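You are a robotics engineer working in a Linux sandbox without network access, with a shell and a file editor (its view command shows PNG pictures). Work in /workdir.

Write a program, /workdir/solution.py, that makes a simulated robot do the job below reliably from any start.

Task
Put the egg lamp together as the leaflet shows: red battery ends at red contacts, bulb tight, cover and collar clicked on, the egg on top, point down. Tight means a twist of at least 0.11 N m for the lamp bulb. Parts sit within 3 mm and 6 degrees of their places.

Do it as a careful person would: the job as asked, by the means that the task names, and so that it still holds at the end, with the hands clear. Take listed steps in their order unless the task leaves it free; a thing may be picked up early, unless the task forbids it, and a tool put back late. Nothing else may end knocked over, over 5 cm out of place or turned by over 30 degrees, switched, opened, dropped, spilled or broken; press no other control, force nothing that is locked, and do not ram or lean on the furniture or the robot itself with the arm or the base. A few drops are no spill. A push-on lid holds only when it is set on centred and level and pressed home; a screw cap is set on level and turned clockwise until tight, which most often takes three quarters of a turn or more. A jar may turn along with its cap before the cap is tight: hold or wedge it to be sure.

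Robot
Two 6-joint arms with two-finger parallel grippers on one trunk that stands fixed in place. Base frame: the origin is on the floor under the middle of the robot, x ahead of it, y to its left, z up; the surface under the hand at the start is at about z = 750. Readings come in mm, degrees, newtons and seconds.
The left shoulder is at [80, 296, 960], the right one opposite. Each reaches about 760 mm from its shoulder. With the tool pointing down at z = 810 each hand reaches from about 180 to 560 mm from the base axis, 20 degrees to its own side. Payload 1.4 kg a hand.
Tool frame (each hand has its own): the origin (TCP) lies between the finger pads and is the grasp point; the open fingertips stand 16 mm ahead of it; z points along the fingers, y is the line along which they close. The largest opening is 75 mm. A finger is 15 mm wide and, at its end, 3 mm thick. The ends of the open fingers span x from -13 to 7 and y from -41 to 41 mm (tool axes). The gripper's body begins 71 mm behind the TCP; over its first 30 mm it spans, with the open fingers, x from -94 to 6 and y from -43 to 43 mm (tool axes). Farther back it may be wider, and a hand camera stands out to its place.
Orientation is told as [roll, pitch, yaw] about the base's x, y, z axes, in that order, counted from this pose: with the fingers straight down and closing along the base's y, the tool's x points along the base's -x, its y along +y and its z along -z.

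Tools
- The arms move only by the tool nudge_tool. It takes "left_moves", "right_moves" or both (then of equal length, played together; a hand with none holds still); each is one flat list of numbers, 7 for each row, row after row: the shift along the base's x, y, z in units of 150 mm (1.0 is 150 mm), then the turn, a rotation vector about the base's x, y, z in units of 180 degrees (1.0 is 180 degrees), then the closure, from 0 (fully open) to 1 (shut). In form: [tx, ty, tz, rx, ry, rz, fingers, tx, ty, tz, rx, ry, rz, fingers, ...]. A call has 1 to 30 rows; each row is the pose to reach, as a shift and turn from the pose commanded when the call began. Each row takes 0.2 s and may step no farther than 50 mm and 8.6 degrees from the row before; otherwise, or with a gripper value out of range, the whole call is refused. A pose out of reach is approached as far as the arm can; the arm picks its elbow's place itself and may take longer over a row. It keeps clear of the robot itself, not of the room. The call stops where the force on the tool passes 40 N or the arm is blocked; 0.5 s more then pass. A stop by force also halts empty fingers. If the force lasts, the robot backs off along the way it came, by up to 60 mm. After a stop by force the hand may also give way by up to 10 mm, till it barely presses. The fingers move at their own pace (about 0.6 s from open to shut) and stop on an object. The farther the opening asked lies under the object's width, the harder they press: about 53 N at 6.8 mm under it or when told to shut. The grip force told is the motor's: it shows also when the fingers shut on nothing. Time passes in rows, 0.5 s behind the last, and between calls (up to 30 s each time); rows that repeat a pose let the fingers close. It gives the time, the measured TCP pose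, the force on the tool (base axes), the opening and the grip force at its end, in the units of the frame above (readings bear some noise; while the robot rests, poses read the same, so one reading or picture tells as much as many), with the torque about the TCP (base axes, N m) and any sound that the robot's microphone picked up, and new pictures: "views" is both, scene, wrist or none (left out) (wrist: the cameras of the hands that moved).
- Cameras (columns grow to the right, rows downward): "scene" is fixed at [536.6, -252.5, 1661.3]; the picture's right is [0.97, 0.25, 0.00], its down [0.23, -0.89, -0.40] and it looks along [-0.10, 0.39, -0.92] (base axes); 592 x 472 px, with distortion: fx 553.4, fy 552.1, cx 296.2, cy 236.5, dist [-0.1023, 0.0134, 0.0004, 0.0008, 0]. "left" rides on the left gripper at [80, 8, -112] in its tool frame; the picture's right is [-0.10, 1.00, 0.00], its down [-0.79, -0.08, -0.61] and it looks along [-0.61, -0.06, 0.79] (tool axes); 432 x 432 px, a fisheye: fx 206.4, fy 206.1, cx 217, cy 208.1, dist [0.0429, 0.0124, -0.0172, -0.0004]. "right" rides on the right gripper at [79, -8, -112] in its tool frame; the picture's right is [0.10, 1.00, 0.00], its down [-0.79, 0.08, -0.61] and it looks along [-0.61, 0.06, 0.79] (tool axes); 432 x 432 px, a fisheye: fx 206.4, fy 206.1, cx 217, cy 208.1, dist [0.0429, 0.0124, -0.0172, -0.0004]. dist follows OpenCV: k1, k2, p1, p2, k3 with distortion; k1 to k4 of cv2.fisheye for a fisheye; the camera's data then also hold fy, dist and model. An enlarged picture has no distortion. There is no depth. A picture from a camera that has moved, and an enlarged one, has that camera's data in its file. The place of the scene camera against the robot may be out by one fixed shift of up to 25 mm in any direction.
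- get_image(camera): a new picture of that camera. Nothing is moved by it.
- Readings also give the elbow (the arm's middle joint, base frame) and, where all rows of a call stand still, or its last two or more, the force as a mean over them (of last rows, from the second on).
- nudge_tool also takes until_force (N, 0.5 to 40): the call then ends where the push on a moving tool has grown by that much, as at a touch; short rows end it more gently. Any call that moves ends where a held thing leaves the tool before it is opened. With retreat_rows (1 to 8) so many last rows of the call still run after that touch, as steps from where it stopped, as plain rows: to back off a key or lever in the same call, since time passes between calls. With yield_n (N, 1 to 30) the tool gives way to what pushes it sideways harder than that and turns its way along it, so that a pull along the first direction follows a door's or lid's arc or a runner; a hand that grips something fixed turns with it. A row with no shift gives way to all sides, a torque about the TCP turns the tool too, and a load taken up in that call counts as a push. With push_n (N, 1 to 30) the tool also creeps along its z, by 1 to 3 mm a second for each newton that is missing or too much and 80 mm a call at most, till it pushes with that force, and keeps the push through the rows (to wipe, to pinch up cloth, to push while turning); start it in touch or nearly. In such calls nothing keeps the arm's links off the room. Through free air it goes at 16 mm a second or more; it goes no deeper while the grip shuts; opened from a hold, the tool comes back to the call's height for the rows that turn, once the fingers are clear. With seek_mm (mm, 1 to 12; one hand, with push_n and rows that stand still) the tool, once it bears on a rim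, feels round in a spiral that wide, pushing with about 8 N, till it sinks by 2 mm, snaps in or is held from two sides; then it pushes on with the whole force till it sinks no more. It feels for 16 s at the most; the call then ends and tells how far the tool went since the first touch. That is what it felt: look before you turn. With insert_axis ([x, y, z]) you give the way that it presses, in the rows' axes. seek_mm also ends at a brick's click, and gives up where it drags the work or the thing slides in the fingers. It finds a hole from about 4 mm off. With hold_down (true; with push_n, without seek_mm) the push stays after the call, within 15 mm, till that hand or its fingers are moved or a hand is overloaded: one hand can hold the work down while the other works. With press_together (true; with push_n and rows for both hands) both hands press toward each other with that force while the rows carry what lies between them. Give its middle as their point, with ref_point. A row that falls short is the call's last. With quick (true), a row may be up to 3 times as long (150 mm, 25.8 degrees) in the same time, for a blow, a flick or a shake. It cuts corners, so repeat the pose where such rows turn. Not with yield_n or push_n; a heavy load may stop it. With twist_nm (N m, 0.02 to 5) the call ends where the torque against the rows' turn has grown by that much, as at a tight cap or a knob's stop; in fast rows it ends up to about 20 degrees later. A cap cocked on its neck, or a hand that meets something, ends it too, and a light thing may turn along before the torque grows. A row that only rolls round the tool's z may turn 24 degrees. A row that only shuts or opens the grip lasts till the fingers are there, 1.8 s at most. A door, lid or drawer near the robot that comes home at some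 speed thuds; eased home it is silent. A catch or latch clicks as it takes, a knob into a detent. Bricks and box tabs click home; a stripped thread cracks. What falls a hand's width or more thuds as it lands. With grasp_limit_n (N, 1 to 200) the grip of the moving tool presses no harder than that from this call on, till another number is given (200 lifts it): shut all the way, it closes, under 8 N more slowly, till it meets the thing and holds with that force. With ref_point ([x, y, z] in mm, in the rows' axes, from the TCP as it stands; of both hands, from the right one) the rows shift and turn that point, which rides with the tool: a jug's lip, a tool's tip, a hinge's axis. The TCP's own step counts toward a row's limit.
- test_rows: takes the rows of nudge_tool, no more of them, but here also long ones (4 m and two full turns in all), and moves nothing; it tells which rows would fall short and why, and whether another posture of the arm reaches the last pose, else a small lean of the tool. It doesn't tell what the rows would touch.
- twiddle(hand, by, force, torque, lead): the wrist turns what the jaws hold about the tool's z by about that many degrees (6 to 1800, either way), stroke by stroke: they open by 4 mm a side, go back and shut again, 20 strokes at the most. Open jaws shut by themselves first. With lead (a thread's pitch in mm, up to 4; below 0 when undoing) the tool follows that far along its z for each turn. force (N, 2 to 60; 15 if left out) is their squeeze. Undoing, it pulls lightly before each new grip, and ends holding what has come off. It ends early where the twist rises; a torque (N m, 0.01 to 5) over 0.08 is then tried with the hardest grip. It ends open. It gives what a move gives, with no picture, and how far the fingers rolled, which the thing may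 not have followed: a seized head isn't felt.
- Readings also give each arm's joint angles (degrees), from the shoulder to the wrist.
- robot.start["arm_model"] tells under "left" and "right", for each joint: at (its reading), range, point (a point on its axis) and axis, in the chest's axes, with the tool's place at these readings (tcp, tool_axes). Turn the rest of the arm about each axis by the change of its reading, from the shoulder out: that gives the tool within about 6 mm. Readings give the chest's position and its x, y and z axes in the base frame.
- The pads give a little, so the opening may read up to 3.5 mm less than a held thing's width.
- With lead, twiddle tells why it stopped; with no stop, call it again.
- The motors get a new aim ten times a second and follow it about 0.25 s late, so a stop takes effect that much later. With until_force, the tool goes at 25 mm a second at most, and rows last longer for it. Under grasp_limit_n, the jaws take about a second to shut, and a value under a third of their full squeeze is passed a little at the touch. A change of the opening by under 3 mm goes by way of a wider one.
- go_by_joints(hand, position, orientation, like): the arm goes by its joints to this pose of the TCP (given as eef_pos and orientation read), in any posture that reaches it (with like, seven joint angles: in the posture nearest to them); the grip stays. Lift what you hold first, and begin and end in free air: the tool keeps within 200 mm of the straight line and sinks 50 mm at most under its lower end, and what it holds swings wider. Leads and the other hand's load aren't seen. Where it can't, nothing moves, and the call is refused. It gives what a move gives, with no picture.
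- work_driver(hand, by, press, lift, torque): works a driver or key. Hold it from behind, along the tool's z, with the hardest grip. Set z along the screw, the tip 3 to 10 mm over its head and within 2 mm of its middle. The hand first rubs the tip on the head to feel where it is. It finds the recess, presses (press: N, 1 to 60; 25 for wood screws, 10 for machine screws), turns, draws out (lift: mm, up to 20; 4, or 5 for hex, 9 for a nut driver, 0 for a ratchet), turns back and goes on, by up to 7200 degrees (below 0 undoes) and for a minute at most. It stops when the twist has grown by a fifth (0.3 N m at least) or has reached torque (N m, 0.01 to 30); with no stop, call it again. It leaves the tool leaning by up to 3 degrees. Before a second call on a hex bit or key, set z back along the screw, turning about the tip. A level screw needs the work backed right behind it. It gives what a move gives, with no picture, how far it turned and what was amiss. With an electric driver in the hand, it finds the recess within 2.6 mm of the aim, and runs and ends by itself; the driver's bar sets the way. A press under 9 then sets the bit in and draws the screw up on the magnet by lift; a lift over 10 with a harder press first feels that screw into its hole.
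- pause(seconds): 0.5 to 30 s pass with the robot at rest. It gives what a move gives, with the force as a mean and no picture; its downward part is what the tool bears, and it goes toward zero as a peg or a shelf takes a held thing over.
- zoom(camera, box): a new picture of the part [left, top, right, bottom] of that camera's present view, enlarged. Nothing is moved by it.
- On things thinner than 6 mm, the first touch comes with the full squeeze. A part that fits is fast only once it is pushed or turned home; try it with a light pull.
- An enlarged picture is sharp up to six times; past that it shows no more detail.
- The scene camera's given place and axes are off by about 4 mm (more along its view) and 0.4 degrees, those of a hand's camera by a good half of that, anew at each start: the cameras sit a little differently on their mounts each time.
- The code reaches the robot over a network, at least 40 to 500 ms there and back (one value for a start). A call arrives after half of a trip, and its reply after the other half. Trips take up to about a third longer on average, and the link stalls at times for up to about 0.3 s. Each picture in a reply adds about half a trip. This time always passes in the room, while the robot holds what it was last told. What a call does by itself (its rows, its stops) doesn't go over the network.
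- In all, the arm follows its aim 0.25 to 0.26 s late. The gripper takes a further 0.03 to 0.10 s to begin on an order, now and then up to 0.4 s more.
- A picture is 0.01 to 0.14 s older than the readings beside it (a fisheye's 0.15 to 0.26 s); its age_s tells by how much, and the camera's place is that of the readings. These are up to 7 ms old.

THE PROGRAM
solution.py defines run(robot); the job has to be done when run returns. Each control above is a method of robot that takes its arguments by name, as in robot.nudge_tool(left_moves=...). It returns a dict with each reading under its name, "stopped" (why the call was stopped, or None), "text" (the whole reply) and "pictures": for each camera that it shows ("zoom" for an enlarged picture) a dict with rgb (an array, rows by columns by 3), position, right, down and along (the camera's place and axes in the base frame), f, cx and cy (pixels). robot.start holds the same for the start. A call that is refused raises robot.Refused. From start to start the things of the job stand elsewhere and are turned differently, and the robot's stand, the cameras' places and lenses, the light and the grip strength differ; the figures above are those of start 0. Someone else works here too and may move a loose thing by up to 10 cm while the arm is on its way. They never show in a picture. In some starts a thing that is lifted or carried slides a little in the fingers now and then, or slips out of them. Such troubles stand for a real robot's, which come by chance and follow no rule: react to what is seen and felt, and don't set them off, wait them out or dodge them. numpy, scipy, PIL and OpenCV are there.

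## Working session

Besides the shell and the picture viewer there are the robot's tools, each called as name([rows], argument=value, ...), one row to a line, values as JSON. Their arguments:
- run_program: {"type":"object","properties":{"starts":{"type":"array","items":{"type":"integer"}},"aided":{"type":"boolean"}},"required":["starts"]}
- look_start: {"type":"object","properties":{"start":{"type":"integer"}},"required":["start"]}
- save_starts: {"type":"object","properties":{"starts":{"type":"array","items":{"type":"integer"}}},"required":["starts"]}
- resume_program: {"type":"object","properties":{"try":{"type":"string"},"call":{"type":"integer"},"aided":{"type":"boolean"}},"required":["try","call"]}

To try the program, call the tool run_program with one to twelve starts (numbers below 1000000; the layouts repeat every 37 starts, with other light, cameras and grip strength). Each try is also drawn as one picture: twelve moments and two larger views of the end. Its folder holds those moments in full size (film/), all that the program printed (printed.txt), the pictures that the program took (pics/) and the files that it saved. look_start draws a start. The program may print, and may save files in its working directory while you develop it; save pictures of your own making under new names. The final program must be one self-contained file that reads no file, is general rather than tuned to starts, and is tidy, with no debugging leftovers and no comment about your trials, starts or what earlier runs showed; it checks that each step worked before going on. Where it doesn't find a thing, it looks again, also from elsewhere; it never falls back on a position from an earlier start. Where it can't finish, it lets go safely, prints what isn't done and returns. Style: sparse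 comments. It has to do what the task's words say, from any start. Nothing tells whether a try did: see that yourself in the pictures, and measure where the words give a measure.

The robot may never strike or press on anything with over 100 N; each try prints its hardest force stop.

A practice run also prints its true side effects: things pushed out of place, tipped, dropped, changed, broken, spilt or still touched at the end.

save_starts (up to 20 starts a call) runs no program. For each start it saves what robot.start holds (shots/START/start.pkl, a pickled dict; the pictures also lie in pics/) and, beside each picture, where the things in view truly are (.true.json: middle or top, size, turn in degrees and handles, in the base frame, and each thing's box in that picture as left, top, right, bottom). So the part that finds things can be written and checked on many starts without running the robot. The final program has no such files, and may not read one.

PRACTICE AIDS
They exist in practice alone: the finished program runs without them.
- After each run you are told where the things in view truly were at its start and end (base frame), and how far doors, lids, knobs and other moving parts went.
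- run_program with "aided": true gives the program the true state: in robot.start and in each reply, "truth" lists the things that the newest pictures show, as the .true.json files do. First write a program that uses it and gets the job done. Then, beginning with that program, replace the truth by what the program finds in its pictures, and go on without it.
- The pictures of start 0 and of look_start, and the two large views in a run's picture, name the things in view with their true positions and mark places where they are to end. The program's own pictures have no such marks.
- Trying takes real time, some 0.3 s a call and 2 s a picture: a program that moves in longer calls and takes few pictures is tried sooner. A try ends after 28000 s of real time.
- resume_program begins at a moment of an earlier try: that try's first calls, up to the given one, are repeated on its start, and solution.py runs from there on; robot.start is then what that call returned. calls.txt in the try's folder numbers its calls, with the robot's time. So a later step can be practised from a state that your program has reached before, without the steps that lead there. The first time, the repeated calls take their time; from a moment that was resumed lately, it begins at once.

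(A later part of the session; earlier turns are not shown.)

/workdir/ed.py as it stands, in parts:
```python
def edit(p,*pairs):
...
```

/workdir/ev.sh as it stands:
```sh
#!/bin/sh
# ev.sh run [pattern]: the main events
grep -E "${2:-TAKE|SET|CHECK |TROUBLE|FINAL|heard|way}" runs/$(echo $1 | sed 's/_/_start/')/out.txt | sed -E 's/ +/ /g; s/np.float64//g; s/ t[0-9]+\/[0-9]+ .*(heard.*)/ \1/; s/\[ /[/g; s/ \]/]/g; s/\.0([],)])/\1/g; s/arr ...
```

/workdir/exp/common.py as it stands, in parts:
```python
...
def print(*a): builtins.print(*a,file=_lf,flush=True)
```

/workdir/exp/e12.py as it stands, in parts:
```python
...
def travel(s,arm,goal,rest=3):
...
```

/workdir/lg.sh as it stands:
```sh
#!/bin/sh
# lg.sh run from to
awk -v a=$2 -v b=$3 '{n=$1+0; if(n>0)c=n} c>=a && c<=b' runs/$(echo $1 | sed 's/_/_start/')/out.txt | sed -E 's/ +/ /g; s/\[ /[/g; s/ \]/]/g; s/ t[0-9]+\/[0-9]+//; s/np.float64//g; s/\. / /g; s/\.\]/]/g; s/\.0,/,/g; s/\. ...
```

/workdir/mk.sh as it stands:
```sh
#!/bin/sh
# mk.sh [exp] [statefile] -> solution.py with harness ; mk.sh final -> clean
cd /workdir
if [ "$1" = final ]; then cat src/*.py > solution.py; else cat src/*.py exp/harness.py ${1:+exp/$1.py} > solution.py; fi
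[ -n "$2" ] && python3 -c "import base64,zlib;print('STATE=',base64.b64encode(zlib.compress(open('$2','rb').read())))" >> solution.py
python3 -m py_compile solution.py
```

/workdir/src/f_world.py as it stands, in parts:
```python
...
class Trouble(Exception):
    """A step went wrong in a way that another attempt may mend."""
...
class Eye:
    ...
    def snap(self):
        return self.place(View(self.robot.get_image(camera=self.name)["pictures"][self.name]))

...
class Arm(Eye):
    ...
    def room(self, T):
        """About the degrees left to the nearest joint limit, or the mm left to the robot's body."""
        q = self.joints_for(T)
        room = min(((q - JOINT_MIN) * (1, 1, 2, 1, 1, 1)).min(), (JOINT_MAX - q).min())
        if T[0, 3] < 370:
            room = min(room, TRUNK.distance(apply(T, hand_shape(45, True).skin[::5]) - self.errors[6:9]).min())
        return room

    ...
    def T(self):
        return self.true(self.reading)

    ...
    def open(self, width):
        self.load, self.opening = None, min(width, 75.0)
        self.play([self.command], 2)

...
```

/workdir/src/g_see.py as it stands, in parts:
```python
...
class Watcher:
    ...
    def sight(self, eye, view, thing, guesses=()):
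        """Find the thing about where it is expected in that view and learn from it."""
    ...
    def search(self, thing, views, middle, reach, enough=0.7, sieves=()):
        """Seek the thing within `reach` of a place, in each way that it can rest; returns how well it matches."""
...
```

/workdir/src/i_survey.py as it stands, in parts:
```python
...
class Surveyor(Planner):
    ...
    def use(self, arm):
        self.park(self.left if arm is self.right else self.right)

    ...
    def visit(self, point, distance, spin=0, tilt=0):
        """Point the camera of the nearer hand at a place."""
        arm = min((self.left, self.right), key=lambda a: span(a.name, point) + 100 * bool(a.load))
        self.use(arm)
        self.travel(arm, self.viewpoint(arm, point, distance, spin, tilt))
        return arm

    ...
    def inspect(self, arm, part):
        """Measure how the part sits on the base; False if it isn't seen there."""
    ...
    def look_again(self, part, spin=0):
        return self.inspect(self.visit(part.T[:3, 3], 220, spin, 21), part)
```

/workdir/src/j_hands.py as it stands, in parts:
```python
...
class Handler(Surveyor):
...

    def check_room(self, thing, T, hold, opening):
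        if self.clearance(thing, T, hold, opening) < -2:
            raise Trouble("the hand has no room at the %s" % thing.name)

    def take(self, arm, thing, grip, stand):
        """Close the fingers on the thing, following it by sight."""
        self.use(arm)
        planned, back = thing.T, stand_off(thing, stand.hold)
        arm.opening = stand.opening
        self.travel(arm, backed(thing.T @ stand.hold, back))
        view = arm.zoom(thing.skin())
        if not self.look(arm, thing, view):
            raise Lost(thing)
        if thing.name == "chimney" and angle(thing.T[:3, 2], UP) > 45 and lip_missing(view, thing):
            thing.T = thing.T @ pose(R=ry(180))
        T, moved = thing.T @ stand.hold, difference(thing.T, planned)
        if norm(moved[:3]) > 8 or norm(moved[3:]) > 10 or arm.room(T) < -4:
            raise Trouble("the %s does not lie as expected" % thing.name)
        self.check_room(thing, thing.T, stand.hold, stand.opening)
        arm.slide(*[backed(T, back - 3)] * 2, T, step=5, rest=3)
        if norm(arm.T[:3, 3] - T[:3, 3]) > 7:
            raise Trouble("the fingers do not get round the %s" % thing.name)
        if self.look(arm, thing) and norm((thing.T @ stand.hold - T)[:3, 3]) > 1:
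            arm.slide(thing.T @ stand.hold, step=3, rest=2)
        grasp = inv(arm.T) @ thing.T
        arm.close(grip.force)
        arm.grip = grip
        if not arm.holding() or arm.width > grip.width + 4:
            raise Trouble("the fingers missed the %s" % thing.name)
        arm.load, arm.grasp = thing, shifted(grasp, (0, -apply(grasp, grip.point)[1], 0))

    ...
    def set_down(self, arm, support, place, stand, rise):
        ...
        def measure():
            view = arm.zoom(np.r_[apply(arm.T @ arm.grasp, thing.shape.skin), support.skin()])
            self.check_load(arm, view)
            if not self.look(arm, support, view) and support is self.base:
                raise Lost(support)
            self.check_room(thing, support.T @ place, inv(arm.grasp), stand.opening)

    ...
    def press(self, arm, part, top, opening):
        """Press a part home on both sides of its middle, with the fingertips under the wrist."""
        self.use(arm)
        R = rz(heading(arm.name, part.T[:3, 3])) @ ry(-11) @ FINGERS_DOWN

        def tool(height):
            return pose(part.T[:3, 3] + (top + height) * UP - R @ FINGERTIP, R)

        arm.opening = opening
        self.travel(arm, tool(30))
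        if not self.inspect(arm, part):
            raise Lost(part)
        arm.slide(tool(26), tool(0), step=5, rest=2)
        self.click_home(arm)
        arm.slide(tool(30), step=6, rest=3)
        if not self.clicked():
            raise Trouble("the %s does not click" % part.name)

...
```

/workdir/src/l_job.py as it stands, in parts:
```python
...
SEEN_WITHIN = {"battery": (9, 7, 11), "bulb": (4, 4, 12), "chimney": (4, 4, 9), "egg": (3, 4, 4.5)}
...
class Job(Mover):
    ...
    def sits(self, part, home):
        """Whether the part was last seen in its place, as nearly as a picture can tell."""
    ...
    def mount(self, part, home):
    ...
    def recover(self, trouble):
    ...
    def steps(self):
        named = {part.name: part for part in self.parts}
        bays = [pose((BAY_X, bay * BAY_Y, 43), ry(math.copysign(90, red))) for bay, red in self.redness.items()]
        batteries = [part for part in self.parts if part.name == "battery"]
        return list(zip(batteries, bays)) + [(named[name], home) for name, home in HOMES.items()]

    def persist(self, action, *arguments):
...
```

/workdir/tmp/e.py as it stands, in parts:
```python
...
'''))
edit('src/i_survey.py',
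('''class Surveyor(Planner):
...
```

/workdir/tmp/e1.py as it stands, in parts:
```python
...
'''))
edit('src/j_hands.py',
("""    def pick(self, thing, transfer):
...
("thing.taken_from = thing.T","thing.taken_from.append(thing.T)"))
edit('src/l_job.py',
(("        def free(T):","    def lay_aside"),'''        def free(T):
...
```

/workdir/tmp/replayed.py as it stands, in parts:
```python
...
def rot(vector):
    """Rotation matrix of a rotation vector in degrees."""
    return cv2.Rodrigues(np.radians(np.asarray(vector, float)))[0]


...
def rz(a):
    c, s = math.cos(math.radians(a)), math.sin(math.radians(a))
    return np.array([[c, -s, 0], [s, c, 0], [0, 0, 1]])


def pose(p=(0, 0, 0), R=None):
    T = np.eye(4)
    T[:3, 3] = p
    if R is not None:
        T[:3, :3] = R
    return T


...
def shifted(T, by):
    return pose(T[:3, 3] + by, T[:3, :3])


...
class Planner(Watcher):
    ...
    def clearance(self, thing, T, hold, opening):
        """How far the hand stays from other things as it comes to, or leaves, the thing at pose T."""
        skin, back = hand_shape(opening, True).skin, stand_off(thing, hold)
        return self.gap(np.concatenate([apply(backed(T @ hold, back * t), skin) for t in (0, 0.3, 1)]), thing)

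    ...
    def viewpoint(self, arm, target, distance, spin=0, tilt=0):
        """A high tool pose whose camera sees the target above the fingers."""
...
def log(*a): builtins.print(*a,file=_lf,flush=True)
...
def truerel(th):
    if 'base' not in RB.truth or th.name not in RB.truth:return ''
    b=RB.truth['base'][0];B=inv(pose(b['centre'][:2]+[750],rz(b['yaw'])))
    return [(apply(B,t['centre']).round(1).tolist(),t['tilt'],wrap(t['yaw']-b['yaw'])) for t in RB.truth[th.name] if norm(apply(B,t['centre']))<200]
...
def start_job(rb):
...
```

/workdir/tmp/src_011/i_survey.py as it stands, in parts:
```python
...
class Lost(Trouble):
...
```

```bash
cd /workdir; ./lg.sh 021_95 186 232 190 | grep -v "sight .* base"; echo; ./lg.sh 021_35 438 456 190 | grep -v "sight .* base"
```

```text
186 l 1 at [513.4 100.3 826.8] q [30 37 89 25 93 6] lag [1.3 0.5 0.8 -0.3 -0.2 -0.2] F [-2.6, 2.3, -0.3] w 72.3 0.1 
187 l 1 at [513.7 100.5 827] q [29 37 89 25 93 6] lag [1.6 0.8 1 -0.4 -0.1 -0.2] F [0.8, 0.1, 2.1] w 53.1 27.7 {'grasp_limit_n': 30} 
188 l 5 at [514 101.2 849.9] q [29 35 86 30 93 6] lag [1.9 1.4 -3.3 -0.3 -0.1 -0.1] F [2.3, -1.7, -0.9] w 53.1 28.1 
 189 load True [0.95] d[-0.3 -0 -0.3 -0.4 0.1 0] in hand [6.8 -0 27.9] [-19.8 0.2 -53.8] |err [1.4 -3.1 3] tilt 0.4 true [493, 84, 819] t1 y120.0
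191 l 35 at [454.4 -101.2 877.5] q [52 57 42 52 91 0] lag [0.9 1.5 1.2 -0.2 -0.1 0.4] F [-2.1, 1.6, -0.4] w 52.7 28.0 
 192 load True [0.76] d[1.5 -1.4 -0.5 -1.2 -1.2 -0.1] in hand [5.1 0.2 29] [-18.2 0.1 -54.3] |err [7.2 -9.3 5.2] tilt 1.9 true [427, -115, 844] t3 y93.0
193 l 3 at [454.3 -102.6 871.6] q [52 62 33 57 91 0] lag [1.4 -0.1 2.1 -0.8 -0.4 0] F [-2.6, 2.9, -1.4] w 52.7 27.8 
 194 load True [0.75] d[-0.2 0.1 0.2 0.1 -0.3 -0.1] in hand [5.2 0.1 28.8] [-18.1 -0.2 -54.4] |err [5.3 -10.8 1.3] tilt 1.0 true [428, -114, 842] t2 y93.0
195 l 3 at [455.9 -102.9 866.2] q [52 63 32 58 91 0] lag [2.5 -1.4 0.5 -0.6 -0.6 0] F [1.2, -2.7, -0.2] w 52.7 27.5 
196 l 5 at [456.3 -103.3 863.5] q [51 63 32 57 91 0] lag [1.1 0.5 6.6 -0.6 -0.5 -0] F [-3, 3.3, 4.8] w 52.7 26.8 
197 l 11 at [455.4 -104.3 863.6] q [52 63 31 58 90 0] lag [1 -0.1 6.1 -0.8 -0.3 -0.2] F [0.6, -1.3, 9.3] w 52.7 27.6 
198 l 10 at [455.8 -104.2 863.1] q [52 63 31 58 90 0] lag [0.8 0.1 6.9 -0.7 -0.4 -0.1] F [-0.3, 0.9, 9.5] w 52.7 27.2 
199 l 12 at [457.2 -102.5 863.5] q [51 63 32 57 90 0] lag [0.7 -0.1 6.1 -0.9 -0.3 0] F [-0.2, -1, 9.4] w 52.7 27.5 
200 l 10 at [454.9 -105.9 863.7] q [52 64 31 58 91 0] lag [2.2 -0 7.3 -0.7 -0.7 -0.3] F [1.3, 0, 9.5] w 52.7 27.3 
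201 l 11 at [458.1 -102.9 863.3] q [51 63 32 57 90 0] lag [-0.1 -1.5 6.7 -1 -0.3 -0] F [-1.4, -0.8, 7.8] w 52.7 27.2 
202 l 11 at [454 -105 863.4] q [52 63 32 57 91 0] lag [1.6 0.7 5.9 -0.6 -0.6 -0.3] F [2.2, -1.5, 9.3] w 52.7 27.8 
203 l 10 at [457.6 -103.8 863.1] q [51 64 31 57 90 0] lag [1 -0.8 7.5 -0.9 -0.5 -0] F [-0.4, -0.3, 9.8] w 52.7 28.0 
204 l 12 at [456.1 -103.6 862.6] q [51 63 32 57 90 0] lag [0.5 -0.4 5.4 -1 -0.1 -0.3] F [-1.6, 1.5, 5.3] w 52.7 27.6 
 204 RUB chimney 4 False 8
205 l 5 at [454.5 -101.8 872.1] q [51 62 33 58 90 0] lag [2.7 -2.2 -1.6 -1 -0.4 -0.2] F [2.4, -3.8, 0.3] w 52.7 27.5 
 206 load True [0.76, 0.75, 0.75] d[0.1 -0.2 0.2 -0.4 -0.6 -0.2] in hand [4.9 0.1 28.7] [-17.4 -0.3 -54.6] |err [3.7 -12.9 2.1] tilt 1.8 true [430, -112, 842] t3 y93.0
207 l 4 at [453.5 -102.9 864.6] q [52 62 33 57 90 0] lag [3.7 -2.8 -1.2 -1.2 -0.8 -0.4] F [3.7, -3.6, -0.2] w 52.7 27.5 
 208 load True [0.82] d[-0.4 0.6 0.3 -1.2 -0.8 -0.1] in hand [5.5 0.1 28.1] [-16.1 -0.2 -55] |err [3 -11.9 1.8] tilt 2.9 true [429, -113, 835] t3 y93.0
209 l 5 at [454.5 -104 865.8] q [52 63 31 58 90 0] lag [8.1 -7.3 4.8 -2.4 -1.7 -0.2] F [-1.1, 1.4, -2.1] w 52.7 27.3 
210 l 8 at [453.8 -103.6 861.2] q [52 64 31 58 90 0] lag [5.8 -4.8 8.8 -2 -1.3 -0.2] F [1.1, -2.2, 10] w 52.7 26.7 
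211 l 8 at [454.4 -104.5 847.9] q [52 65 32 57 90 0] lag [4.4 -3 7.7 -1.8 -0.9 -0.3] F [0.8, -2.1, 9.6] w 52.6 26.3 
 211 SET chimney at [51.2 -3 69.4] want [42 0 67]
212 l 4 at [455.1 -104 848.8] q [51 64 33 56 90 0] lag [0.7 0.5 1 -0.1 -0.2 0.1] F [-2.1, 2.4, -0.2] w 52.6 26.5 
213 l 1 at [454 -102.4 844.6] q [51 64 33 56 90 0] lag [-0.3 2 -3.5 0.4 0.2 0.1] F [2, -2.8, 0.7] w 71.6 0.0 
214 l 9 at [447.7 -93.8 883.8] q [51 59 34 60 90 0] lag [1.1 0.6 -2.7 -0 -0.1 0.2] F [-0.4, 0.9, -0.9] w 71.6 0.0 
 215 sight left chimney True [0.78, 0.77, 0.61] d[0.2 -3.7 2.8 -6.4 -5.4 0.2] |err [3.7 -9.1 1.2] tilt 10.6 true [431, -117, 822] t10 y95.0
 215 CHECK chimney [48.2 -1.1 73.1] [10.2 -2.2 56.3] TRUE [([48.2, -0.5, 72], 10, -44.0)]
216 l 28 at [288.1 460.7 969.5] q [-30 -3 108 70 90 -50] lag [1.5 1.1 -0.6 -0.2 -0.2 0.3] F [0.1, -0.1, 0.1] w 71.6 0.0 
217 r 17 at [449.7 -106.1 934.5] q [26 21 90 48 90 -2] lag [-2.5 -1.7 -0.6 -0 0.2 0.2] F [-0.2, 0.4, 0.3] w 47.8 0.0 
 218 sight right chimney True [0.76, 0.76, 0.75] d[0.6 0.7 -1.2 0.3 0.1 0.1] |err [0.3 -2 -0] tilt 10.3 true [431, -117, 822] t10 y95.0
 218 CHECK chimney [48.2 -2 71.9] [10 -2 56.4] TRUE [([48.2, -0.5, 72], 10, -44.0)]
 218 TROUBLE the chimney does not sit right
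219 r 3 at [449.4 -108.4 934.6] q [26 21 90 48 90 -2] lag [-0.9 -0.7 -0.6 0 0.2 -0.1] F [0.7, -0.1, -0.3] w 47.8 0.0 
221 l 3 at [288.1 463.2 969.8] q [-30 -3 108 70 90 -50] lag [0 0.9 0 0.1 -0 0.1] F [-0.9, -0.2, -0.1] w 71.6 0.1 
 222 TAKE chimney right 54 cost 0.4 lean 10 tilt 8 72
223 r 13 at [445.6 -100.8 888.1] q [33 32 85 55 93 -50] lag [-0.3 0.9 -0.2 0.5 -0 -0.3] F [0, -0.6, 0.2] w 71.7 0.0 
 224 sight right chimney True [0.72, 0.66, 0.64] d[-1.7 1.3 0.5 -0.5 -0.1 -1.7] |err [-1.2 -0.9 0.5] tilt 10.7 true [431, -117, 822] t10 y95.0
225 r 10 at [448.6 -98.6 851.9] q [33 35 88 49 94 -49] lag [-1.1 0.5 1 0.3 0.1 0.1] F [0.4, -0.3, 0.3] w 71.7 0.0 
 226 sight right chimney True [0.63, 0.62, 0.62] d[0.4 -1.1 -0.4 -0.8 0.2 -1.9] |err [-0.9 -1.8 0.1] tilt 11.3 true [431, -117, 822] t10 y95.0
227 r 1 at [449 -98.7 851.5] q [33 36 88 50 94 -49] lag [-0.6 0.2 0.6 0.2 0.1 -0] F [-0.4, -0.1, 1.6] w 53.1 28.1 {'grasp_limit_n': 30} 
228 r 5 at [449.2 -98.7 875.3] q [33 34 85 54 94 -49] lag [-0.4 0.2 -2.6 0.2 0.2 -0] F [-0.9, 0.5, -0.6] w 53.1 27.5 
 229 load True [0.76, 0.61, 0.59] d[-0.1 -0.3 1.4 2 -0.8 0.3] in hand [1.8 -0.1 28.4] [-9.1 0.2 -56.6] |err [-1 -2.5 1.1] tilt 10.0 true [431, -117, 846] t10 y95.0
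230 r 21 at [456.6 -109 878] q [25 36 80 55 91 1] lag [0.6 -1.5 1.7 -0.2 -0.3 0.2] F [0.7, 0.4, 0.4] w 53.1 28.3 
 231 load True [0.87] d[-0 -0.1 0 -0 0 0] in hand [1.8 -0.1 28.4] [-9.2 0.2 -56.6] |err [-1.4 -1.7 -0.7] tilt 0.5 true [437, -125, 850] t1 y39.0
232 r 2 at [455.2 -107.2 871.4] q [25 36 81 54 91 1] lag [0.8 -0.7 2.1 -0.3 -0.3 0.2] F [0.4, 0.3, 0.2] w 53.1 28.0 

 438 sight right lens True [0.9] d[-0.7 1.2 0.5 0.1 -0.2 0.1] |err [1.4 2.3 0.1] tilt 0.3 true [488, 91, 769] t0 y-46.0
439 r 1 at [490.1 71 788.7] q [42 61 59 30 90 1] lag [0.6 0 1.3 -0 0 0.1] F [-2.3, -1.1, 0.4] w 64.9 0.1 
440 r 1 at [490.1 70.6 787.9] q [42 61 59 30 90 1] lag [0.6 -0.4 0.5 -0.1 0.1 0.1] F [-0.2, -1, 0.3] w 45.4 21.8 {'grasp_limit_n': 25} 
441 r 4 at [488.9 69.8 802.7] q [42 60 58 33 90 1] lag [-0.6 -1.2 -3.7 -0.4 0.4 0.1] F [0, 0.2, -0.8] w 45.4 21.7 
 442 load True [0.92] d[0.7 0.8 1.9 0.2 0 0.1] in hand [2.7 0.1 18.9] [-28.5 -0.2 -49.7] |err [1.6 2.7 1.1] tilt 0.2 true [487, 90, 784] t0 y-46.0
443 r 24 at [585.5 -91.8 893.9] q [23 55 46 50 88 -3] lag [-2 -1.9 -3.1 -0.2 0.6 -0.1] F [2.6, 1.6, 0] w 45.4 22.4 
 444 load True [0.71, 0.71, 0.64] d[1.2 0.3 -0.7 0.6 -0 -0] in hand [1.9 -0.1 20.1] [-28.3 -0.7 -49.8] |err [5.1 1.2 -0.5] tilt 0.5 true [583, -71, 876] t1 y-60.0
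445 r 2 at [583.4 -88.8 888.3] q [23 55 48 49 88 -4] lag [-1.3 -0.6 -2.4 0 0.7 0] F [-0.1, -0.2, -0.6] w 45.4 21.5 
 446 load True [0.72, 0.71, 0.65] d[0.6 0.3 -0.5 -0.4 -0 0] in hand [1.6 -0.2 21] [-28.4 -0.3 -49.8] |err [4.4 3.4 -1.6] tilt 0.8 true [582, -70, 871] t1 y-60.0
447 r 1 at [581.6 -88.5 885.2] q [24 54 49 47 88 -4] lag [-1.6 -1.4 -4 -0.3 0.7 -0] F [2.5, 0.8, 0] w 45.4 21.7 
448 r 4 at [584.2 -87 882] q [24 54 51 45 88 -3] lag [1 0.1 2.8 0.2 -0.3 -0] F [1.4, 0.2, 1.6] w 45.4 22.2 
449 r 3 at [584.4 -86.8 875.5] q [24 54 52 43 88 -3] lag [1.3 0.3 2.3 0.2 -0.3 -0] F [1.1, -0.3, -0.2] w 45.4 21.6 
 449 SET lens at [43.1 -0.9 106.3] want [42 0 106]
450 r 3 at [584.9 -86.4 876.1] q [24 54 52 43 88 -3] lag [0.5 0.4 0.6 0 -0.1 -0] F [0.5, 0.5, -0.1] w 45.4 21.4 
451 r 1 at [584 -87 875.1] q [24 54 53 43 88 -3] lag [-0.4 -0.2 -0.4 -0 0.1 -0] F [1.3, 0.6, 0.6] w 65.4 0.0 
452 r 5 at [575.6 -92 895.5] q [23 50 55 44 88 -3] lag [2 0.1 -0.8 0.1 -0.3 -0.1] F [2.7, 0.9, 0.5] w 65.4 0.0 
 453 sight right lens True [0.68, 0.68, 0.68] d[1.7 1.2 -2.4 -1.4 3.8 -0.1] |err [6.2 2.6 -1.2] tilt 3.5 true [584, -67, 856] t0 y-58.0
 453 CHECK lens [45.7 -1.9 104.5] [2.8 -2.2 57.2] TRUE [([41, -0.1, 106], 0, -114.0)]
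454 r 7 at [573.5 -83.3 957.5] q [25 48 45 53 90 1] lag [0.8 0.5 -2.8 0.2 0 0.2] F [-0.4, -0.2, -1] w 65.4 0.0 
 455 sight right lens True [0.59, 0.59, 0.54] d[0.3 -0.7 -1.1 0.2 2.9 -0.1] |err [6.6 2.7 -2.3] tilt 6.3 true [584, -67, 856] t0 y-58.0
 455 CHECK lens [45.3 -2.5 103.4] [4.3 -4.7 56.9] TRUE [([41, -0.1, 106], 0, -114.0)]
 455 TROUBLE the lens does not sit right
456 r 3 at [573.8 -82.6 958.9] q [25 48 45 54 90 1] lag [0.8 0.5 0.7 0.2 -0.1 0.1] F [0.1, -1.2, -0.2] w 65.4 0.0 
```

```bash
cd /workdir; ./py - <<'EOF'
import glob,re,numpy as np
for f in sorted(glob.glob('runs/01[7-9]*/out.txt')+glob.glob('runs/02*/out.txt')):
    qs=[]
    for l in open(f):
        m=re.search(r' ([lr]) \d+ at .* q \[([^\]]*)\] lag \[([^\]]*)\]',l)
        if m: qs.append((int(m.group(2).split()[2]),m.group(1),np.hypot(*map(float,m.group(3).split()[:2]))))
        if ' SET ' in l and min(qs[-4:])[0]<40: print(f[5:-8],qs[-1][1],[q[0] for q in qs[-5:]],[round(float(q[2]),1) for q in qs[-5:]],' '.join(l.split())[:70])
EOF
```

```text
017_start39 l [43, 38, 39, 42, 45] [1.2, 0.8, 1.1, 1.4, 0.5] 228 SET chimney at [42.1 0.4 67.5] want [42. 0. 67.]
018_start87 l [45, 39, 45, 46, 47] [2.5, 0.3, 3.0, 1.3, 0.6] 99 SET battery at [-42.2 -21.4 43. ] want [-42. -22. 43.]
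021_start170 l [41, 39, 40, 42, 42] [1.4, 1.1, 0.7, 0.3, 1.3] 46 SET egg at [ 81.3 -100.3 40.3] want [ 80. -100. 40.]
021_start170 l [50, 43, 33, 35, 38] [2.1, 1.2, 1.3, 1.1, 0.9] 395 SET chimney at [42.7 -0.5 68.9] want [42. 0. 67.]
021_start95 l [33, 33, 31, 31, 32] [3.5, 4.6, 10.9, 7.5, 5.3] 211 SET chimney at [51.2 -3. 69.4] want [42. 0. 67.]
```

```bash
cd /workdir; cat > e_.py <<'EOF'
from ed import edit
edit('src/j_hands.py',
('''    def check_room(self, thing, T, hold, opening):
        if self.clearance(thing, T, hold, opening) < -2:
''','''    def check_room(self, arm, thing, T, hold, opening):
        if arm.room(T @ hold) < -4 or self.clearance(thing, T, hold, opening) < -2:
'''),
(''' > 10 or arm.room(T) < -4:''',''' > 10:'''),
('self.check_room(thing, thing.T,','self.check_room(arm, thing, thing.T,'),
('self.check_room(thing, support.T','self.check_room(arm, thing, support.T'))
edit('src/i_survey.py',
('''        return self.inspect(self.visit(part.T[:3, 3], 220, spin, 21), part)
''','''        return self.inspect(self.visit(part.T[:3, 3], 220, spin, 21), part)

    def look_from_both_sides(self, part):
        """One view shows a lean only across its line of sight."""
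        for arm in (self.right, self.left):
            self.use(arm)
            self.travel(arm, self.viewpoint(arm, part.T[:3, 3], 240, 0, 48))
            self.inspect(arm, part)
'''))
edit('src/l_job.py',
('''                raise Lost(part)
            if not self.sits(part, home):
                raise Trouble("the %s does not sit right" % part.name)
''','''                raise Lost(part)
            if part.name == "egg":
                self.look_from_both_sides(part)
            if not self.sits(part, home):
                raise Trouble("the %s does not sit right" % part.name)
'''))
EOF
./py e_.py; cat exp/e10.py exp/e12.py; grep CHECKPOINT runs/021_start35/out.txt runs/021_start170/out.txt runs/020_start25/out.txt | grep -E "collar|egg"; sed -n 1,214p src/e_fit.py
```

```text
# stress: let chosen parts fall on the way
_travel=Planner.travel;DROPPED=[]
def travel(s,arm,goal,rest=3):
    th=arm.load
    if th and th in s.parts and th not in DROPPED:
        DROPPED.append(th)
        if RNG.random()<CHANCE[th.name]:
            way=s.free_way(arm,goal,22);k=int(RNG.integers(3,min(len(way),13)+1)) if RNG.random()<0.8 and len(way)>3 else len(way)
            arm.play(way[:k]);log('  ',RB.n,'DROP',th.name,(arm.T@arm.grasp)[:3,3])
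            arm.opening=min(75,arm.width+10);arm.play([arm.command],2);arm.opening=0.;arm.play([arm.command],3)
            raise Trouble('dropped')
    return _travel(s,arm,goal,rest)
Planner.travel=travel
CHANCE=dict(battery=.3,cover=.4,bulb=.7,chimney=.4,lens=.4,collar=.4,egg=.7)
def experiment(robot):
    global RNG;RNG=np.random.default_rng(int(abs(robot.start['left_eef_pos'][0]*10)))
    j,resumed=start_job(robot)
    try:
        if not resumed: j.persist(j.survey);checkpoint(j,'survey')
        j.persist(j.draw_base_near);checkpoint(j,'base')
        for part,home in j.steps():
            if part in j.fixed:continue
            j.persist(j.take_stock);j.persist(j.mount,part,home);checkpoint(j,part.name)
    except Trouble as t:
        log('FAILED',t);print('FAILED',t);j.persist(j.free_hands)
    j.persist(j.withdraw);j.scene.snap()
    for p in j.parts:log('FINAL',p.name,truerel(p))
# stress: insertions with deliberate offsets
_sink=Handler.sink;TRIED=[]
def sink(s,arm,goal,within):
    th=arm.load
    if th.name in('chimney','lens','collar') and th not in TRIED and goal[2,3]>835:
        TRIED.append(th)
        for i in range(4):
            off=(2 if i%2 else 3)*rz(RNG.random()*360)[:,0]
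            arm.slide(shifted(goal,off+12*UP),shifted(goal,off+10*UP),step=4,rest=3)
            n=RB.n;r=_sink(s,arm,shifted(goal,off),within);log('  ',RB.n,'SINK',th.name,off,r,RB.n-n)
            arm.relax();arm.slide(shifted(arm.aim,15*UP),step=4,rest=2)
            view=arm.zoom(np.r_[apply(arm.T@arm.grasp,th.shape.skin),s.base.skin()]);B=s.base.T;G=arm.grasp
            s.check_load(arm,view);s.look(arm,s.base,view);goal=s.base.T@inv(B)@goal@G@inv(arm.grasp)
        arm.slide(shifted(goal,12*UP),shifted(goal,10*UP),step=4,rest=3)
    n=RB.n;r=_sink(s,arm,goal,within);log('  ',RB.n,'SINK',th.name,within,r,RB.n-n)
    return r
Handler.sink=sink
# stress: let chosen parts fall on the way
_travel=Planner.travel;DROPPED=[]
def travel(s,arm,goal,rest=3):
    th=arm.load
    if th and th in s.parts and th not in DROPPED:
        DROPPED.append(th)
        if RNG.random()<CHANCE[th.name]:
            way=s.free_way(arm,goal,22);k=int(RNG.integers(min(len(way),6),min(len(way),14)+1)) if RNG.random()<0.8 and len(way)>3 else len(way)
            arm.play(way[:k]);log('  ',RB.n,'DROP',th.name,(arm.T@arm.grasp)[:3,3])
            arm.opening=min(75,arm.width+10);arm.play([arm.command],2);arm.opening=0.;arm.play([arm.command],3)
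            raise Trouble('dropped')
    return _travel(s,arm,goal,rest)
Planner.travel=travel
CHANCE=dict(battery=.25,cover=.4,bulb=.4,chimney=.6,lens=.4,collar=.4,egg=.5)
def experiment(robot):
    global RNG;RNG=np.random.default_rng(int(abs(robot.start['left_eef_pos'][0]*10)))
    j,resumed=start_job(robot)
    try:
        if not resumed: j.persist(j.survey);checkpoint(j,'survey')
        j.persist(j.draw_base_near);checkpoint(j,'base')
        for part,home in j.steps():
            if part in j.fixed:continue
            j.persist(j.take_stock);j.persist(j.mount,part,home);checkpoint(j,part.name)
    except Trouble as t:
        log('FAILED',t);print('FAILED',t);j.persist(j.free_hands)
    j.persist(j.withdraw);j.scene.snap()
    for p in j.parts:log('FINAL',p.name,truerel(p))
runs/021_start35/out.txt:CHECKPOINT collar 517
runs/021_start35/out.txt:CHECKPOINT egg 563
runs/021_start170/out.txt:CHECKPOINT collar 445
runs/021_start170/out.txt:CHECKPOINT egg 466
runs/020_start25/out.txt:CHECKPOINT collar 277
runs/020_start25/out.txt:CHECKPOINT egg 298


# ---------------------------------------------------------------- fitting shapes to pictures

def sample(image, pixels):
    p = np.asarray(pixels, np.float32)
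    flat = p.reshape(-1, 2)
    pad = -len(flat) % 256
    grid = np.r_[flat, np.zeros((pad, 2), np.float32)].reshape(-1, 256, 2)
    out = cv2.remap(image, grid, None, cv2.INTER_LINEAR, borderMode=cv2.BORDER_REPLICATE)
    return out.reshape(len(flat) + pad, -1)[:len(flat)].reshape(p.shape[:-1] + image.shape[2:])


def kept(make):
    """Compute a map of a view only once."""
    def get(view, *args):
        if (make, args) not in view.maps:
            view.maps[make, args] = make(view, *args).astype(np.float32)
        return view.maps[make, args]
    return get


def opponents(rgb):
    r, g, b = rgb[..., 0], rgb[..., 1], rgb[..., 2]
    return np.stack([(r + g + b) / 3, 1.6 * (r - g), 1.6 * (g - b)], -1)


def ramp(x, low, high):
    return np.clip((x - low) / (high - low), 0, 1)


@kept
def smooth(view):
    return cv2.GaussianBlur(view.rgb.astype(np.float32), (0, 0), 0.7) + 10.0


@kept
def tones(view):
    """Log brightness, redness and yellowness; shadows barely change the last two."""
    return opponents(np.log(smooth(view)))


@kept
def open_part(view):
    """Where the picture shows the room and not the camera's own hand."""
    pixels = np.stack(np.meshgrid(*(np.arange(1.5, n, 4) for n in view.size)), -1)
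    far = view.T[:3, 3] + 1500 * view.rays(pixels.reshape(-1, 2))
    mask = showing(view, far, view.screens).reshape(pixels.shape[:2]).astype(np.uint8)
    return cv2.resize(cv2.erode(mask, None), tuple(view.size), interpolation=cv2.INTER_NEAREST)


@kept
def colour(view, name):
    a, b = tones(view)[..., 1] - 0.07, tones(view)[..., 2] - 0.18
    share = {"teal": lambda: ramp(-a, 0.12, 0.3),
             "red": lambda: ramp(a - b, 0.45, 0.8),
             "brass": lambda: ramp(b - a, 0.2, 0.4),
             "wood": lambda: ramp(np.minimum(a, b), 0.1, 0.2),
             "plain": lambda: 1 - ramp(np.hypot(a, b), 0.2, 0.4)}[name]()
    return np.dstack([share * open_part(view), open_part(view)])


@kept
def grain(view, blur):
    """Edge direction as a doubled angle, of length 0 to 1 by the edge's strength."""
    gx, gy = (cv2.Sobel(tones(view), cv2.CV_32F, i, 1 - i, scale=0.125) for i in (1, 0))
    xx, xy, yy = (gx * gx).sum(-1), (gx * gy).sum(-1), (gy * gy).sum(-1)
    field = np.dstack([xx - yy, 2 * xy]) * (open_part(view) / (xx + yy + 0.03 ** 2))[..., None]
    return np.dstack([cv2.GaussianBlur(field, (0, 0), blur), open_part(view)])


def showing(view, P, screens):
    """Which points lie in the picture and behind none of the screens (shape, pose)."""
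    ok = view.inside(view.project(P), 3) & ((P - view.T[:3, 3]) @ view.T[:3, 2] > 10)
    for shape, T in screens:
        local, eye = apply(inv(T), P), apply(inv(T), view.T[:3, 3])
        near = ok & shape.bounds.hides(local, eye, 1.0)
        if near.any():
            ok[near] = ~shape.hides(local[near], eye, 1.0)
    return ok


def outline(view, shape, T, screens=()):
    P, tangent = shape.edges(apply(inv(T), view.T[:3, 3]))
    ok = showing(view, apply(T, P), list(screens) + view.screens)
    return P[ok], tangent[ok]


def normals(view, T, P, tangent):
    u = view.project(apply(T, P))
    t = unit(view.project(apply(T, P + 0.2 * tangent)) - u)
    return u, np.stack([-t[..., 1], t[..., 0]], -1)


def edge_offsets(view, u, n, sigma):
    """For each point: how far along its normal the nearest clear edge lies, and how surely."""
    reach = math.ceil(2.5 * sigma + 2)
    d = np.arange(-reach, reach + 0.01, 0.5)
    t = np.c_[n[:, 1], -n[:, 0]]
    sideways = t[:, None, None] * np.array([-1.5, 0, 1.5])[:, None, None]
    lines = u[:, None, None] + n[:, None, None] * d[:, None] + sideways
    values = sample(smooth(view), lines)
    values = opponents(values / values.mean((1, 2), keepdims=True))
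    across = (np.gradient(values.mean(1), 0.5, axis=1) ** 2).sum(-1)
    along = (((values[:, 2] - values[:, 0]) / 3) ** 2).sum(-1)
    g = ndimage.gaussian_filter1d(np.sqrt(np.maximum(across - 2 * along, 0)), 1.0, axis=1)
    before, here, after = g[:, :-2], g[:, 1:-1], g[:, 2:]
    peak = (here >= before) & (here > after)
    at = d[1:-1] + 0.25 * (after - before) / np.maximum(2 * here - before - after, 1e-9) * peak
    clear = here ** 2 / (here ** 2 + 0.02 ** 2) * peak * np.exp(-0.5 * (at / sigma) ** 2)
    best = np.argmax(clear * np.sqrt(here), axis=1)[:, None]
    return np.take_along_axis(at, best, 1)[:, 0], np.take_along_axis(clear, best, 1)[:, 0]


def spread(shift, turn, axes=np.eye(3)):
    """Covariance of a pose known within so many mm and degrees along the given axes."""
    sd = np.r_[np.broadcast_to(shift, 3), np.broadcast_to(turn, 3)].astype(float)
    A = np.kron(np.eye(2), axes)
    return A @ np.diag(sd ** 2) @ A.T


def difference(T, T0):
    return np.r_[T[:3, 3] - T0[:3, 3], rotvec(T[:3, :3] @ T0[:3, :3].T)]


def stepped(T, x):
    return pose(T[:3, 3] + x[:3], rot(x[3:]) @ T[:3, :3])


Fit = namedtuple("Fit", "score T information")


def refine(views, shape, T, doubt, slack, screens=(), expected=None):
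    """Draw the shape's outline onto the pictures' edges, from about `slack` mm away."""
    expected = T if expected is None else expected
    prior = np.linalg.inv(doubt)
    widest = min(14.0, max(2.0, slack * np.mean([v.scale(T[:3, 3]) for v in views])))
    for sigma in np.geomspace(widest, 1.0, 2 + int(2 * math.log(widest))):
        shown = [(v,) + outline(v, shape, T, screens) for v in views]
        for _ in range(3):
            H, pull, sure = np.zeros((6, 6)), np.zeros(6), []
            for view, P, tangent in (s for s in shown if len(s[1]) > 5):
                u, n = normals(view, T, P, tangent)
                offset, weight = edge_offsets(view, u, n, sigma)
                W = apply(T, P)
                J = ((view.project(W[:, None] + 0.1 * np.eye(3)) - u[:, None]) * n[:, None]).sum(-1) * 10
                J = np.c_[J, np.cross(W - T[:3, 3], J) * math.pi / 180]
                H += J.T @ (J * weight[:, None]) / 4
                pull += J.T @ (weight * offset) / 4
                sure.extend(weight)
            T = stepped(T, np.linalg.solve(H + prior, pull - prior @ difference(T, expected)))
    return Fit(float(np.sum(sure)) / max(len(sure), 30), T, H)


def paint_match(views, shape, R, places):
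    """How well the shape's colours show, turned by R at each of the places."""
    match = np.ones(len(places))
    for name, points in shape.paints:
        P = np.float32(np.asarray(points) @ R.T)[:, None] + np.float32(places)
        total = sum(sample(colour(v, name), v.project(P)).mean(0) for v in views)
        match = np.minimum(match, total[:, 0] / np.maximum(total[:, 1], 0.3))
    return match


def edge_match(views, shape, R, places, step):
    """How well the shape's outline meets edges, turned by R at each of the places."""
    total, seen = np.zeros((2, len(places)))
    tiles = np.floor((places[:, :2] - places[:, :2].min(0)) / 110) @ [1, 100]
    for view in views:
        if not view.inside(view.project(places[::7]), -40).any():
            continue
        field = grain(view, max(1, round(0.6 * step * view.scale(places.mean(0)))))
        for tile in np.unique(tiles):
            these = tiles == tile
            T = pose(places[these].mean(0), R)
            P, tangent = shape.edges(apply(inv(T), view.T[:3, 3]), 3.0)
            nx, ny = normals(view, T, P, tangent)[1].T
            values = sample(field, view.project(np.float32(P @ R.T)[:, None] + np.float32(places[these])))
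            total[these] += ((nx * nx - ny * ny) @ values[..., 0] + 2 * nx * ny @ values[..., 1]) / len(P)
            seen[these] += values[..., 2].mean(0)
    return total / (seen + 0.25 * len(views))


def likely_poses(views, shape, turns, places, step, count):
    """The best few poses among the places (x, y and the ground's z) and turns (rotation, height)."""
    paint = np.array([paint_match(views, shape, R, places + UP * height) for R, height in turns])
    scores = np.full(paint.shape, -1.0)
    for i, (R, height) in enumerate(turns):
        these = paint[i] >= max(0.6 * paint.max(), 0.1)
        if these.any():
            scores[i, these] = paint[i, these] * edge_match(views, shape, R, places[these] + UP * height, step)
    poses = []
    while len(poses) < count and scores.max() > 0:
        i, j = np.unravel_index(scores.argmax(), scores.shape)
        poses.append(pose(places[j] + UP * turns[i][1], turns[i][0]))
        alike = np.array([np.trace(R.T @ turns[i][0]) > 2.6 for R, _ in turns])
        scores[np.ix_(alike, np.linalg.norm(places - places[j], axis=1) < 2.5 * step)] = -1
    return poses


def best_fit(views, shape, guesses, doubt, slack, screens=(), expected=None, enough=0.75):
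    best = Fit(0.0, None, None)
    for T in guesses:
        fit = refine(views, shape, T, doubt, slack, screens, expected)
        best = fit if fit.score > best.score else best
        if best.score > enough:
            break
    return best


def lattice(middle, reach, step):
    g = np.arange(-math.ceil(reach / step), math.ceil(reach / step) + 1) * step
    P = np.stack(np.meshgrid(g, g, [0.0]), -1).reshape(-1, 3)
    return np.asarray(middle, float) + P[np.linalg.norm(P, axis=1) <= reach + 0.5 * step]
```

```bash
cd /workdir; cat > exp/e13.py <<'EOF'
def experiment(robot):
    j,resumed=start_job(robot);rng=np.random.default_rng(int(j.base.T[0,3]*10))
    egg,home=j.steps()[-1]
    for k in range(3):
        h=home@pose(R=rot(rz(rng.random()*360)[:,0]*7));log('AIM',h[:3,2]*57.3)
        try: j.mount(egg,h);j.fixed.remove(egg)
        except Trouble as t: log('T',t);j.recover(t)
        if egg in j.mounted and k<2: j.mounted[egg]=shifted(j.mounted[egg],(0,0,0));SEEN_WITHIN['egg']=(3,4,0.1)
    SEEN_WITHIN['egg']=(3,4,4.5)
    j.persist(j.mount,egg,home)
    j.persist(j.withdraw);j.scene.snap()
    log('FINAL',truerel(egg))
EOF
./mk.sh e13 runs/021_start35/state_517.pkl
```

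```text
(no output)
```

resume_program(try="021_start35", call=517, aided=true)

```text
start 35: the program ran to its end; ended at 1755 s after 305 calls; force stops 0; side effects: none; picture: runs/022_start35/film.png
truly, at the start (base frame, mm): egg lamp base middle [723.0, -24.0, 774.0], turned 48.0 degrees; battery middle [384.0, 106.0, 774.0], turned -40.0 degrees; battery middle [422.0, 152.0, 774.0], turned -40.0 degrees; lamp chimney middle [632.0, 177.0, 797.0], turned 55.0 degrees; lens middle [543.0, 156.0, 769.0], turned -35.0 degrees; white duck egg middle [445.0, -46.0, 781.0], turned -145.0 degrees; battery cover middle [423.0, 266.0, 781.0], turned -99.0 degrees; lamp bulb middle [418.0, 35.0, 784.0], turned 174.0 degrees; rubber collar middle [598.0, 67.0, 769.0], turned 164.0 degrees; lamp parts board middle [520.0, 145.0, 765.0], turned -40.0 degrees
truly, at the end (base frame, mm): egg lamp base middle [561.0, -101.0, 774.0], turned 56.0 degrees; battery middle [520.0, -126.0, 793.0], turned -124.0 degrees; battery middle [556.0, -148.0, 793.0], turned 56.0 degrees; lamp chimney middle [584.0, -66.0, 817.0], turned 32.0 degrees; lens middle [584.0, -66.0, 856.0], turned -50.0 degrees; white duck egg middle [585.0, -65.0, 897.0], turned 157.0 degrees; battery cover middle [538.0, -136.0, 804.0], turned -124.0 degrees; lamp bulb middle [585.0, -66.0, 808.0], turned -24.0 degrees; rubber collar middle [584.0, -66.0, 868.0], turned 131.0 degrees; lamp parts board middle [519.0, 146.0, 765.0], turned -40.0 degrees; kitchen scale middle [813.0, -205.0, 759.0], turned -45.0 degrees; egg lamp leaflet middle [802.0, 286.0, 883.0], turned -41.0 degrees
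truly, parts that move: timer dial turns from 0 (shut) to 355 (open) degrees: 0 at the start, 0 to 0 on the way, 0 at the end; kitchen scale tare button slides from 0 (shut) to 2 (open) mm: -0 at the start, -0 to -0 on the way, -0 at the end
<run_path>.Trouble: the egg does not sit right
```

```bash
cd /workdir; ./ev.sh 022_35 "AIM|^T |sight .* egg|CHECK|TAKE|TROUBLE|SET|FINAL" 150 | grep -v "sight right egg True" | cut -c1-140 | head -90
```

```text
AIM [-5. 4.9 56.9]
 0 TAKE egg right 45 cost 1.3 lean 30 tilt 30 63
 15 SET egg at [40.2 0.6 146.4] want [42. 0. 147.]
 20 CHECK egg [40.5 1.9 147.6] [-4.7 5.9 56.8] TRUE [([41.3, 1.3, 147], 7, 161)]
 23 CHECK egg [40.6 1.8 147.6] [-4.4 5.9 56.8] TRUE [([41.3, 1.3, 147], 7, 161)]
 27 sight left egg True [0.77, 0.77, 0.77] d[-0.3 1.1 0.8 -1.1 -0.3 -0.1] |err [3.2 -0.4 1.6] tilt 7.8 true [583, -66, 897] t7 y-143.0
 27 CHECK egg [41.3 2.6 148.3] [-3.6 6.7 56.8] TRUE [([41.3, 1.3, 147], 7, 161)]
AIM [6.6 2.4 56.9]
 27 TAKE egg right 45 cost 3.7 lean 40 tilt 42 63
 42 SET egg at [43.6 -1.3 145.5] want [42. 0. 147.]
 47 CHECK egg [42.8 0.6 147.5] [6.1 1.9 56.9] TRUE [([43.3, 0.2, 147], 8, 137)]
 50 CHECK egg [43.4 0.7 147.3] [7. 2.4 56.8] TRUE [([43.3, 0.2, 147], 8, 137)]
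 53 CHECK egg [43. 1. 147.4] [6.6 2.5 56.9] TRUE [([43.3, 0.2, 147], 8, 137)]
 57 sight left egg True [0.8, 0.8, 0.8] d[-0.4 1.3 1.1 -1.3 0.3 -0.2] |err [2.4 0.5 1.8] tilt 8.5 true [585, -65, 897] t8 y-167.0
 57 CHECK egg [43.9 2. 148.5] [7.9 2.9 56.7] TRUE [([43.3, 0.2, 147], 8, 137)]
T the egg does not sit right
 57 TROUBLE the egg does not sit right
AIM [-0.5 -7. 56.9]
 61 TAKE egg right 45 cost 1.9 lean 40 tilt 34 63
 76 SET egg at [42.4 -0.5 146.7] want [42. 0. 147.]
 80 CHECK egg [41.7 -0.9 147.8] [-1.1 -8.1 56.7] TRUE [([42.2, -1.7, 147], 11, 103)]
 83 CHECK egg [41.8 -1.8 147.7] [-0.7 -9.5 56.5] TRUE [([42.2, -1.7, 147], 11, 103)]
 86 CHECK egg [41.8 -1.5 147.4] [-0.6 -9.8 56.5] TRUE [([42.2, -1.7, 147], 11, 103)]
 90 sight left egg True [0.78, 0.78, 0.78] d[0. 0.8 0.4 -1.4 0.2 0.4] |err [3.2 0.6 1.] tilt 9.0 true [586, -67, 897] t11 y159.0
 90 CHECK egg [42.4 -1.1 147.8] [0.7 -9.2 56.5] TRUE [([42.2, -1.7, 147], 11, 103)]
T the egg does not sit right
 90 TROUBLE the egg does not sit right
 92 TAKE egg right 45 cost 2.1 lean 40 tilt 34 63
 108 SET egg at [41.1 -0.3 146.2] want [42. 0. 147.]
 112 CHECK egg [42.7 0.7 147.9] [3.3 0.5 57.2] TRUE [([43.3, 0.2, 147], 9, 122)]
 115 CHECK egg [43.2 0.5 147.7] [5.8 0. 57.] TRUE [([43.3, 0.2, 147], 9, 122)]
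 119 sight left egg True [0.79, 0.79, 0.79] d[-0. 0.8 0.5 -2.2 1.3 0.1] |err [2.9 0.3 1.3] tilt 8.4 true [585, -65, 897] t9 y178.0
 119 CHECK egg [43.8 1. 148.1] [8.4 0.2 56.7] TRUE [([43.3, 0.2, 147], 9, 122)]
 119 TROUBLE the egg does not sit right
 121 TAKE egg right 45 cost 2.1 lean 40 tilt 33 63
 137 SET egg at [41. -0.1 146.7] want [42. 0. 147.]
 142 CHECK egg [43.6 0.7 147.8] [5. 1.7 57.1] TRUE [([44.7, -0, 147], 13, 121)]
 145 CHECK egg [44.4 0.2 147.9] [10.4 -0.1 56.3] TRUE [([44.7, -0, 147], 13, 121)]
 148 CHECK egg [44.2 0.5 147.8] [10.7 -0.4 56.3] TRUE [([44.7, -0, 147], 13, 121)]
 152 sight left egg True [0.79, 0.79, 0.79] d[-0.2 1. 0.4 -1.8 0.6 -0.1] |err [2.3 0.4 1.3] tilt 12.6 true [586, -64, 897] t13 y177.0
 152 CHECK egg [44.9 1.2 148.1] [12.5 0. 55.9] TRUE [([44.7, -0, 147], 13, 121)]
 152 TROUBLE the egg does not sit right
 155 TAKE egg right 45 cost 2.4 lean 50 tilt 37 63
 170 SET egg at [41.3 0.3 146.6] want [42. 0. 147.]
 174 CHECK egg [44.5 -1.3 146.8] [0.9 -3.9 57.2] TRUE [([44.4, -1.4, 147], 16, 105)]
 177 CHECK egg [44.5 -1.2 147.7] [4.8 -2.8 57.] TRUE [([44.4, -1.4, 147], 16, 105)]
 181 sight left egg True [0.76, 0.76, 0.76] d[-0.8 1.2 0.7 -5.7 6.6 0.2] |err [2.1 0.9 1.6] tilt 14.1 true [587, -65, 897] t16 y161.0
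 181 CHECK egg [45.1 0.1 148.4] [13.1 -5. 55.6] TRUE [([44.4, -1.4, 147], 16, 105)]
 181 TROUBLE the egg does not sit right
 184 TAKE egg right 45 cost 2.1 lean 50 tilt 36 63
 199 SET egg at [41.6 0.1 146.1] want [42. 0. 147.]
 203 sight right egg False [0.36, 0.36, 0.36] d[-2.5 -1.7 3.6 2.1 3.6 0.3] |err [0.7 -2.8 -0.7] tilt 0.3 true [586, -65, 897] t13 y161.0
 203 CHECK egg [41.6 0.1 146.1] [0.1 -0. 57.3] TRUE [([43.8, -0.6, 147], 13, 105)]
 206 CHECK egg [43.7 -0.3 148.1] [8.4 -2.9 56.6] TRUE [([43.8, -0.6, 147], 13, 105)]
 209 CHECK egg [43.7 -0.3 147.6] [8.9 -3.4 56.5] TRUE [([43.8, -0.6, 147], 13, 105)]
 213 sight left egg True [0.81, 0.81, 0.81] d[-0.1 1. 0.5 -2. 1.4 0.] |err [3.3 1.8 1.3] tilt 11.9 true [586, -65, 897] t13 y161.0
 213 CHECK egg [44.6 0.4 148.1] [11.4 -3.5 56.1] TRUE [([43.8, -0.6, 147], 13, 105)]
 213 TROUBLE the egg does not sit right
 215 TAKE egg right 45 cost 2.5 lean 50 tilt 38 63
 230 SET egg at [41.5 -0.5 146.] want [42. 0. 147.]
 234 CHECK egg [42.7 1.3 146.8] [0.7 -0.4 57.3] TRUE [([42.4, -0.3, 147], 5, 105)]
 237 CHECK egg [42.3 0.4 147.3] [2.6 -0.2 57.2] TRUE [([42.4, -0.3, 147], 5, 105)]
 241 sight left egg True [0.76, 0.76, 0.76] d[-0.2 1. 0.7 -2. 1.1 -0.2] |err [2.1 1. 1.2] tilt 4.9 true [585, -66, 897] t5 y161.0
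 241 CHECK egg [43. 1.2 148.] [4.8 -0. 57.1] TRUE [([42.4, -0.3, 147], 5, 105)]
 241 TROUBLE the egg does not sit right
 244 TAKE egg right 45 cost 2.0 lean 40 tilt 35 63
 260 SET egg at [41.1 0.2 146.9] want [42. 0. 147.]
 265 CHECK egg [42.3 -0.6 147.8] [1.4 -4.8 57.1] TRUE [([43, -1.2, 147], 10, 90)]
 268 CHECK egg [43. -1. 147.8] [4.6 -5.9 56.8] TRUE [([43, -1.2, 147], 10, 90)]
 271 CHECK egg [42.8 -0.8 147.7] [4.9 -6.1 56.8] TRUE [([43, -1.2, 147], 10, 90)]
 275 sight left egg True [0.78, 0.78, 0.78] d[-0.1 1. 0.6 -1.6 0.2 0.3] |err [2.4 0.8 1.5] tilt 8.2 true [586, -66, 897] t10 y146.0
 275 CHECK egg [43.5 -0.2 148.3] [6.4 -5.4 56.7] TRUE [([43, -1.2, 147], 10, 90)]
 275 TROUBLE the egg does not sit right
 278 TAKE egg right 45 cost 2.8 lean 40 tilt 32 63
 294 SET egg at [41.2 0. 146.1] want [42. 0. 147.]
 298 CHECK egg [42.6 0.9 147.5] [3. 1.2 57.2] TRUE [([43.3, 0.2, 147], 8, 101)]
 301 CHECK egg [42.9 0.9 147.5] [5.1 1. 57.1] TRUE [([43.3, 0.2, 147], 8, 101)]
 305 sight left egg True [0.79, 0.79, 0.79] d[-0.3 1.1 0.8 -2.1 1.6 0.] |err [1.6 0.4 1.5] tilt 7.9 true [585, -65, 897] t8 y157.0
 305 CHECK egg [43.7 1.7 148.3] [7.8 0.8 56.8] TRUE [([43.3, 0.2, 147], 8, 101)]
```

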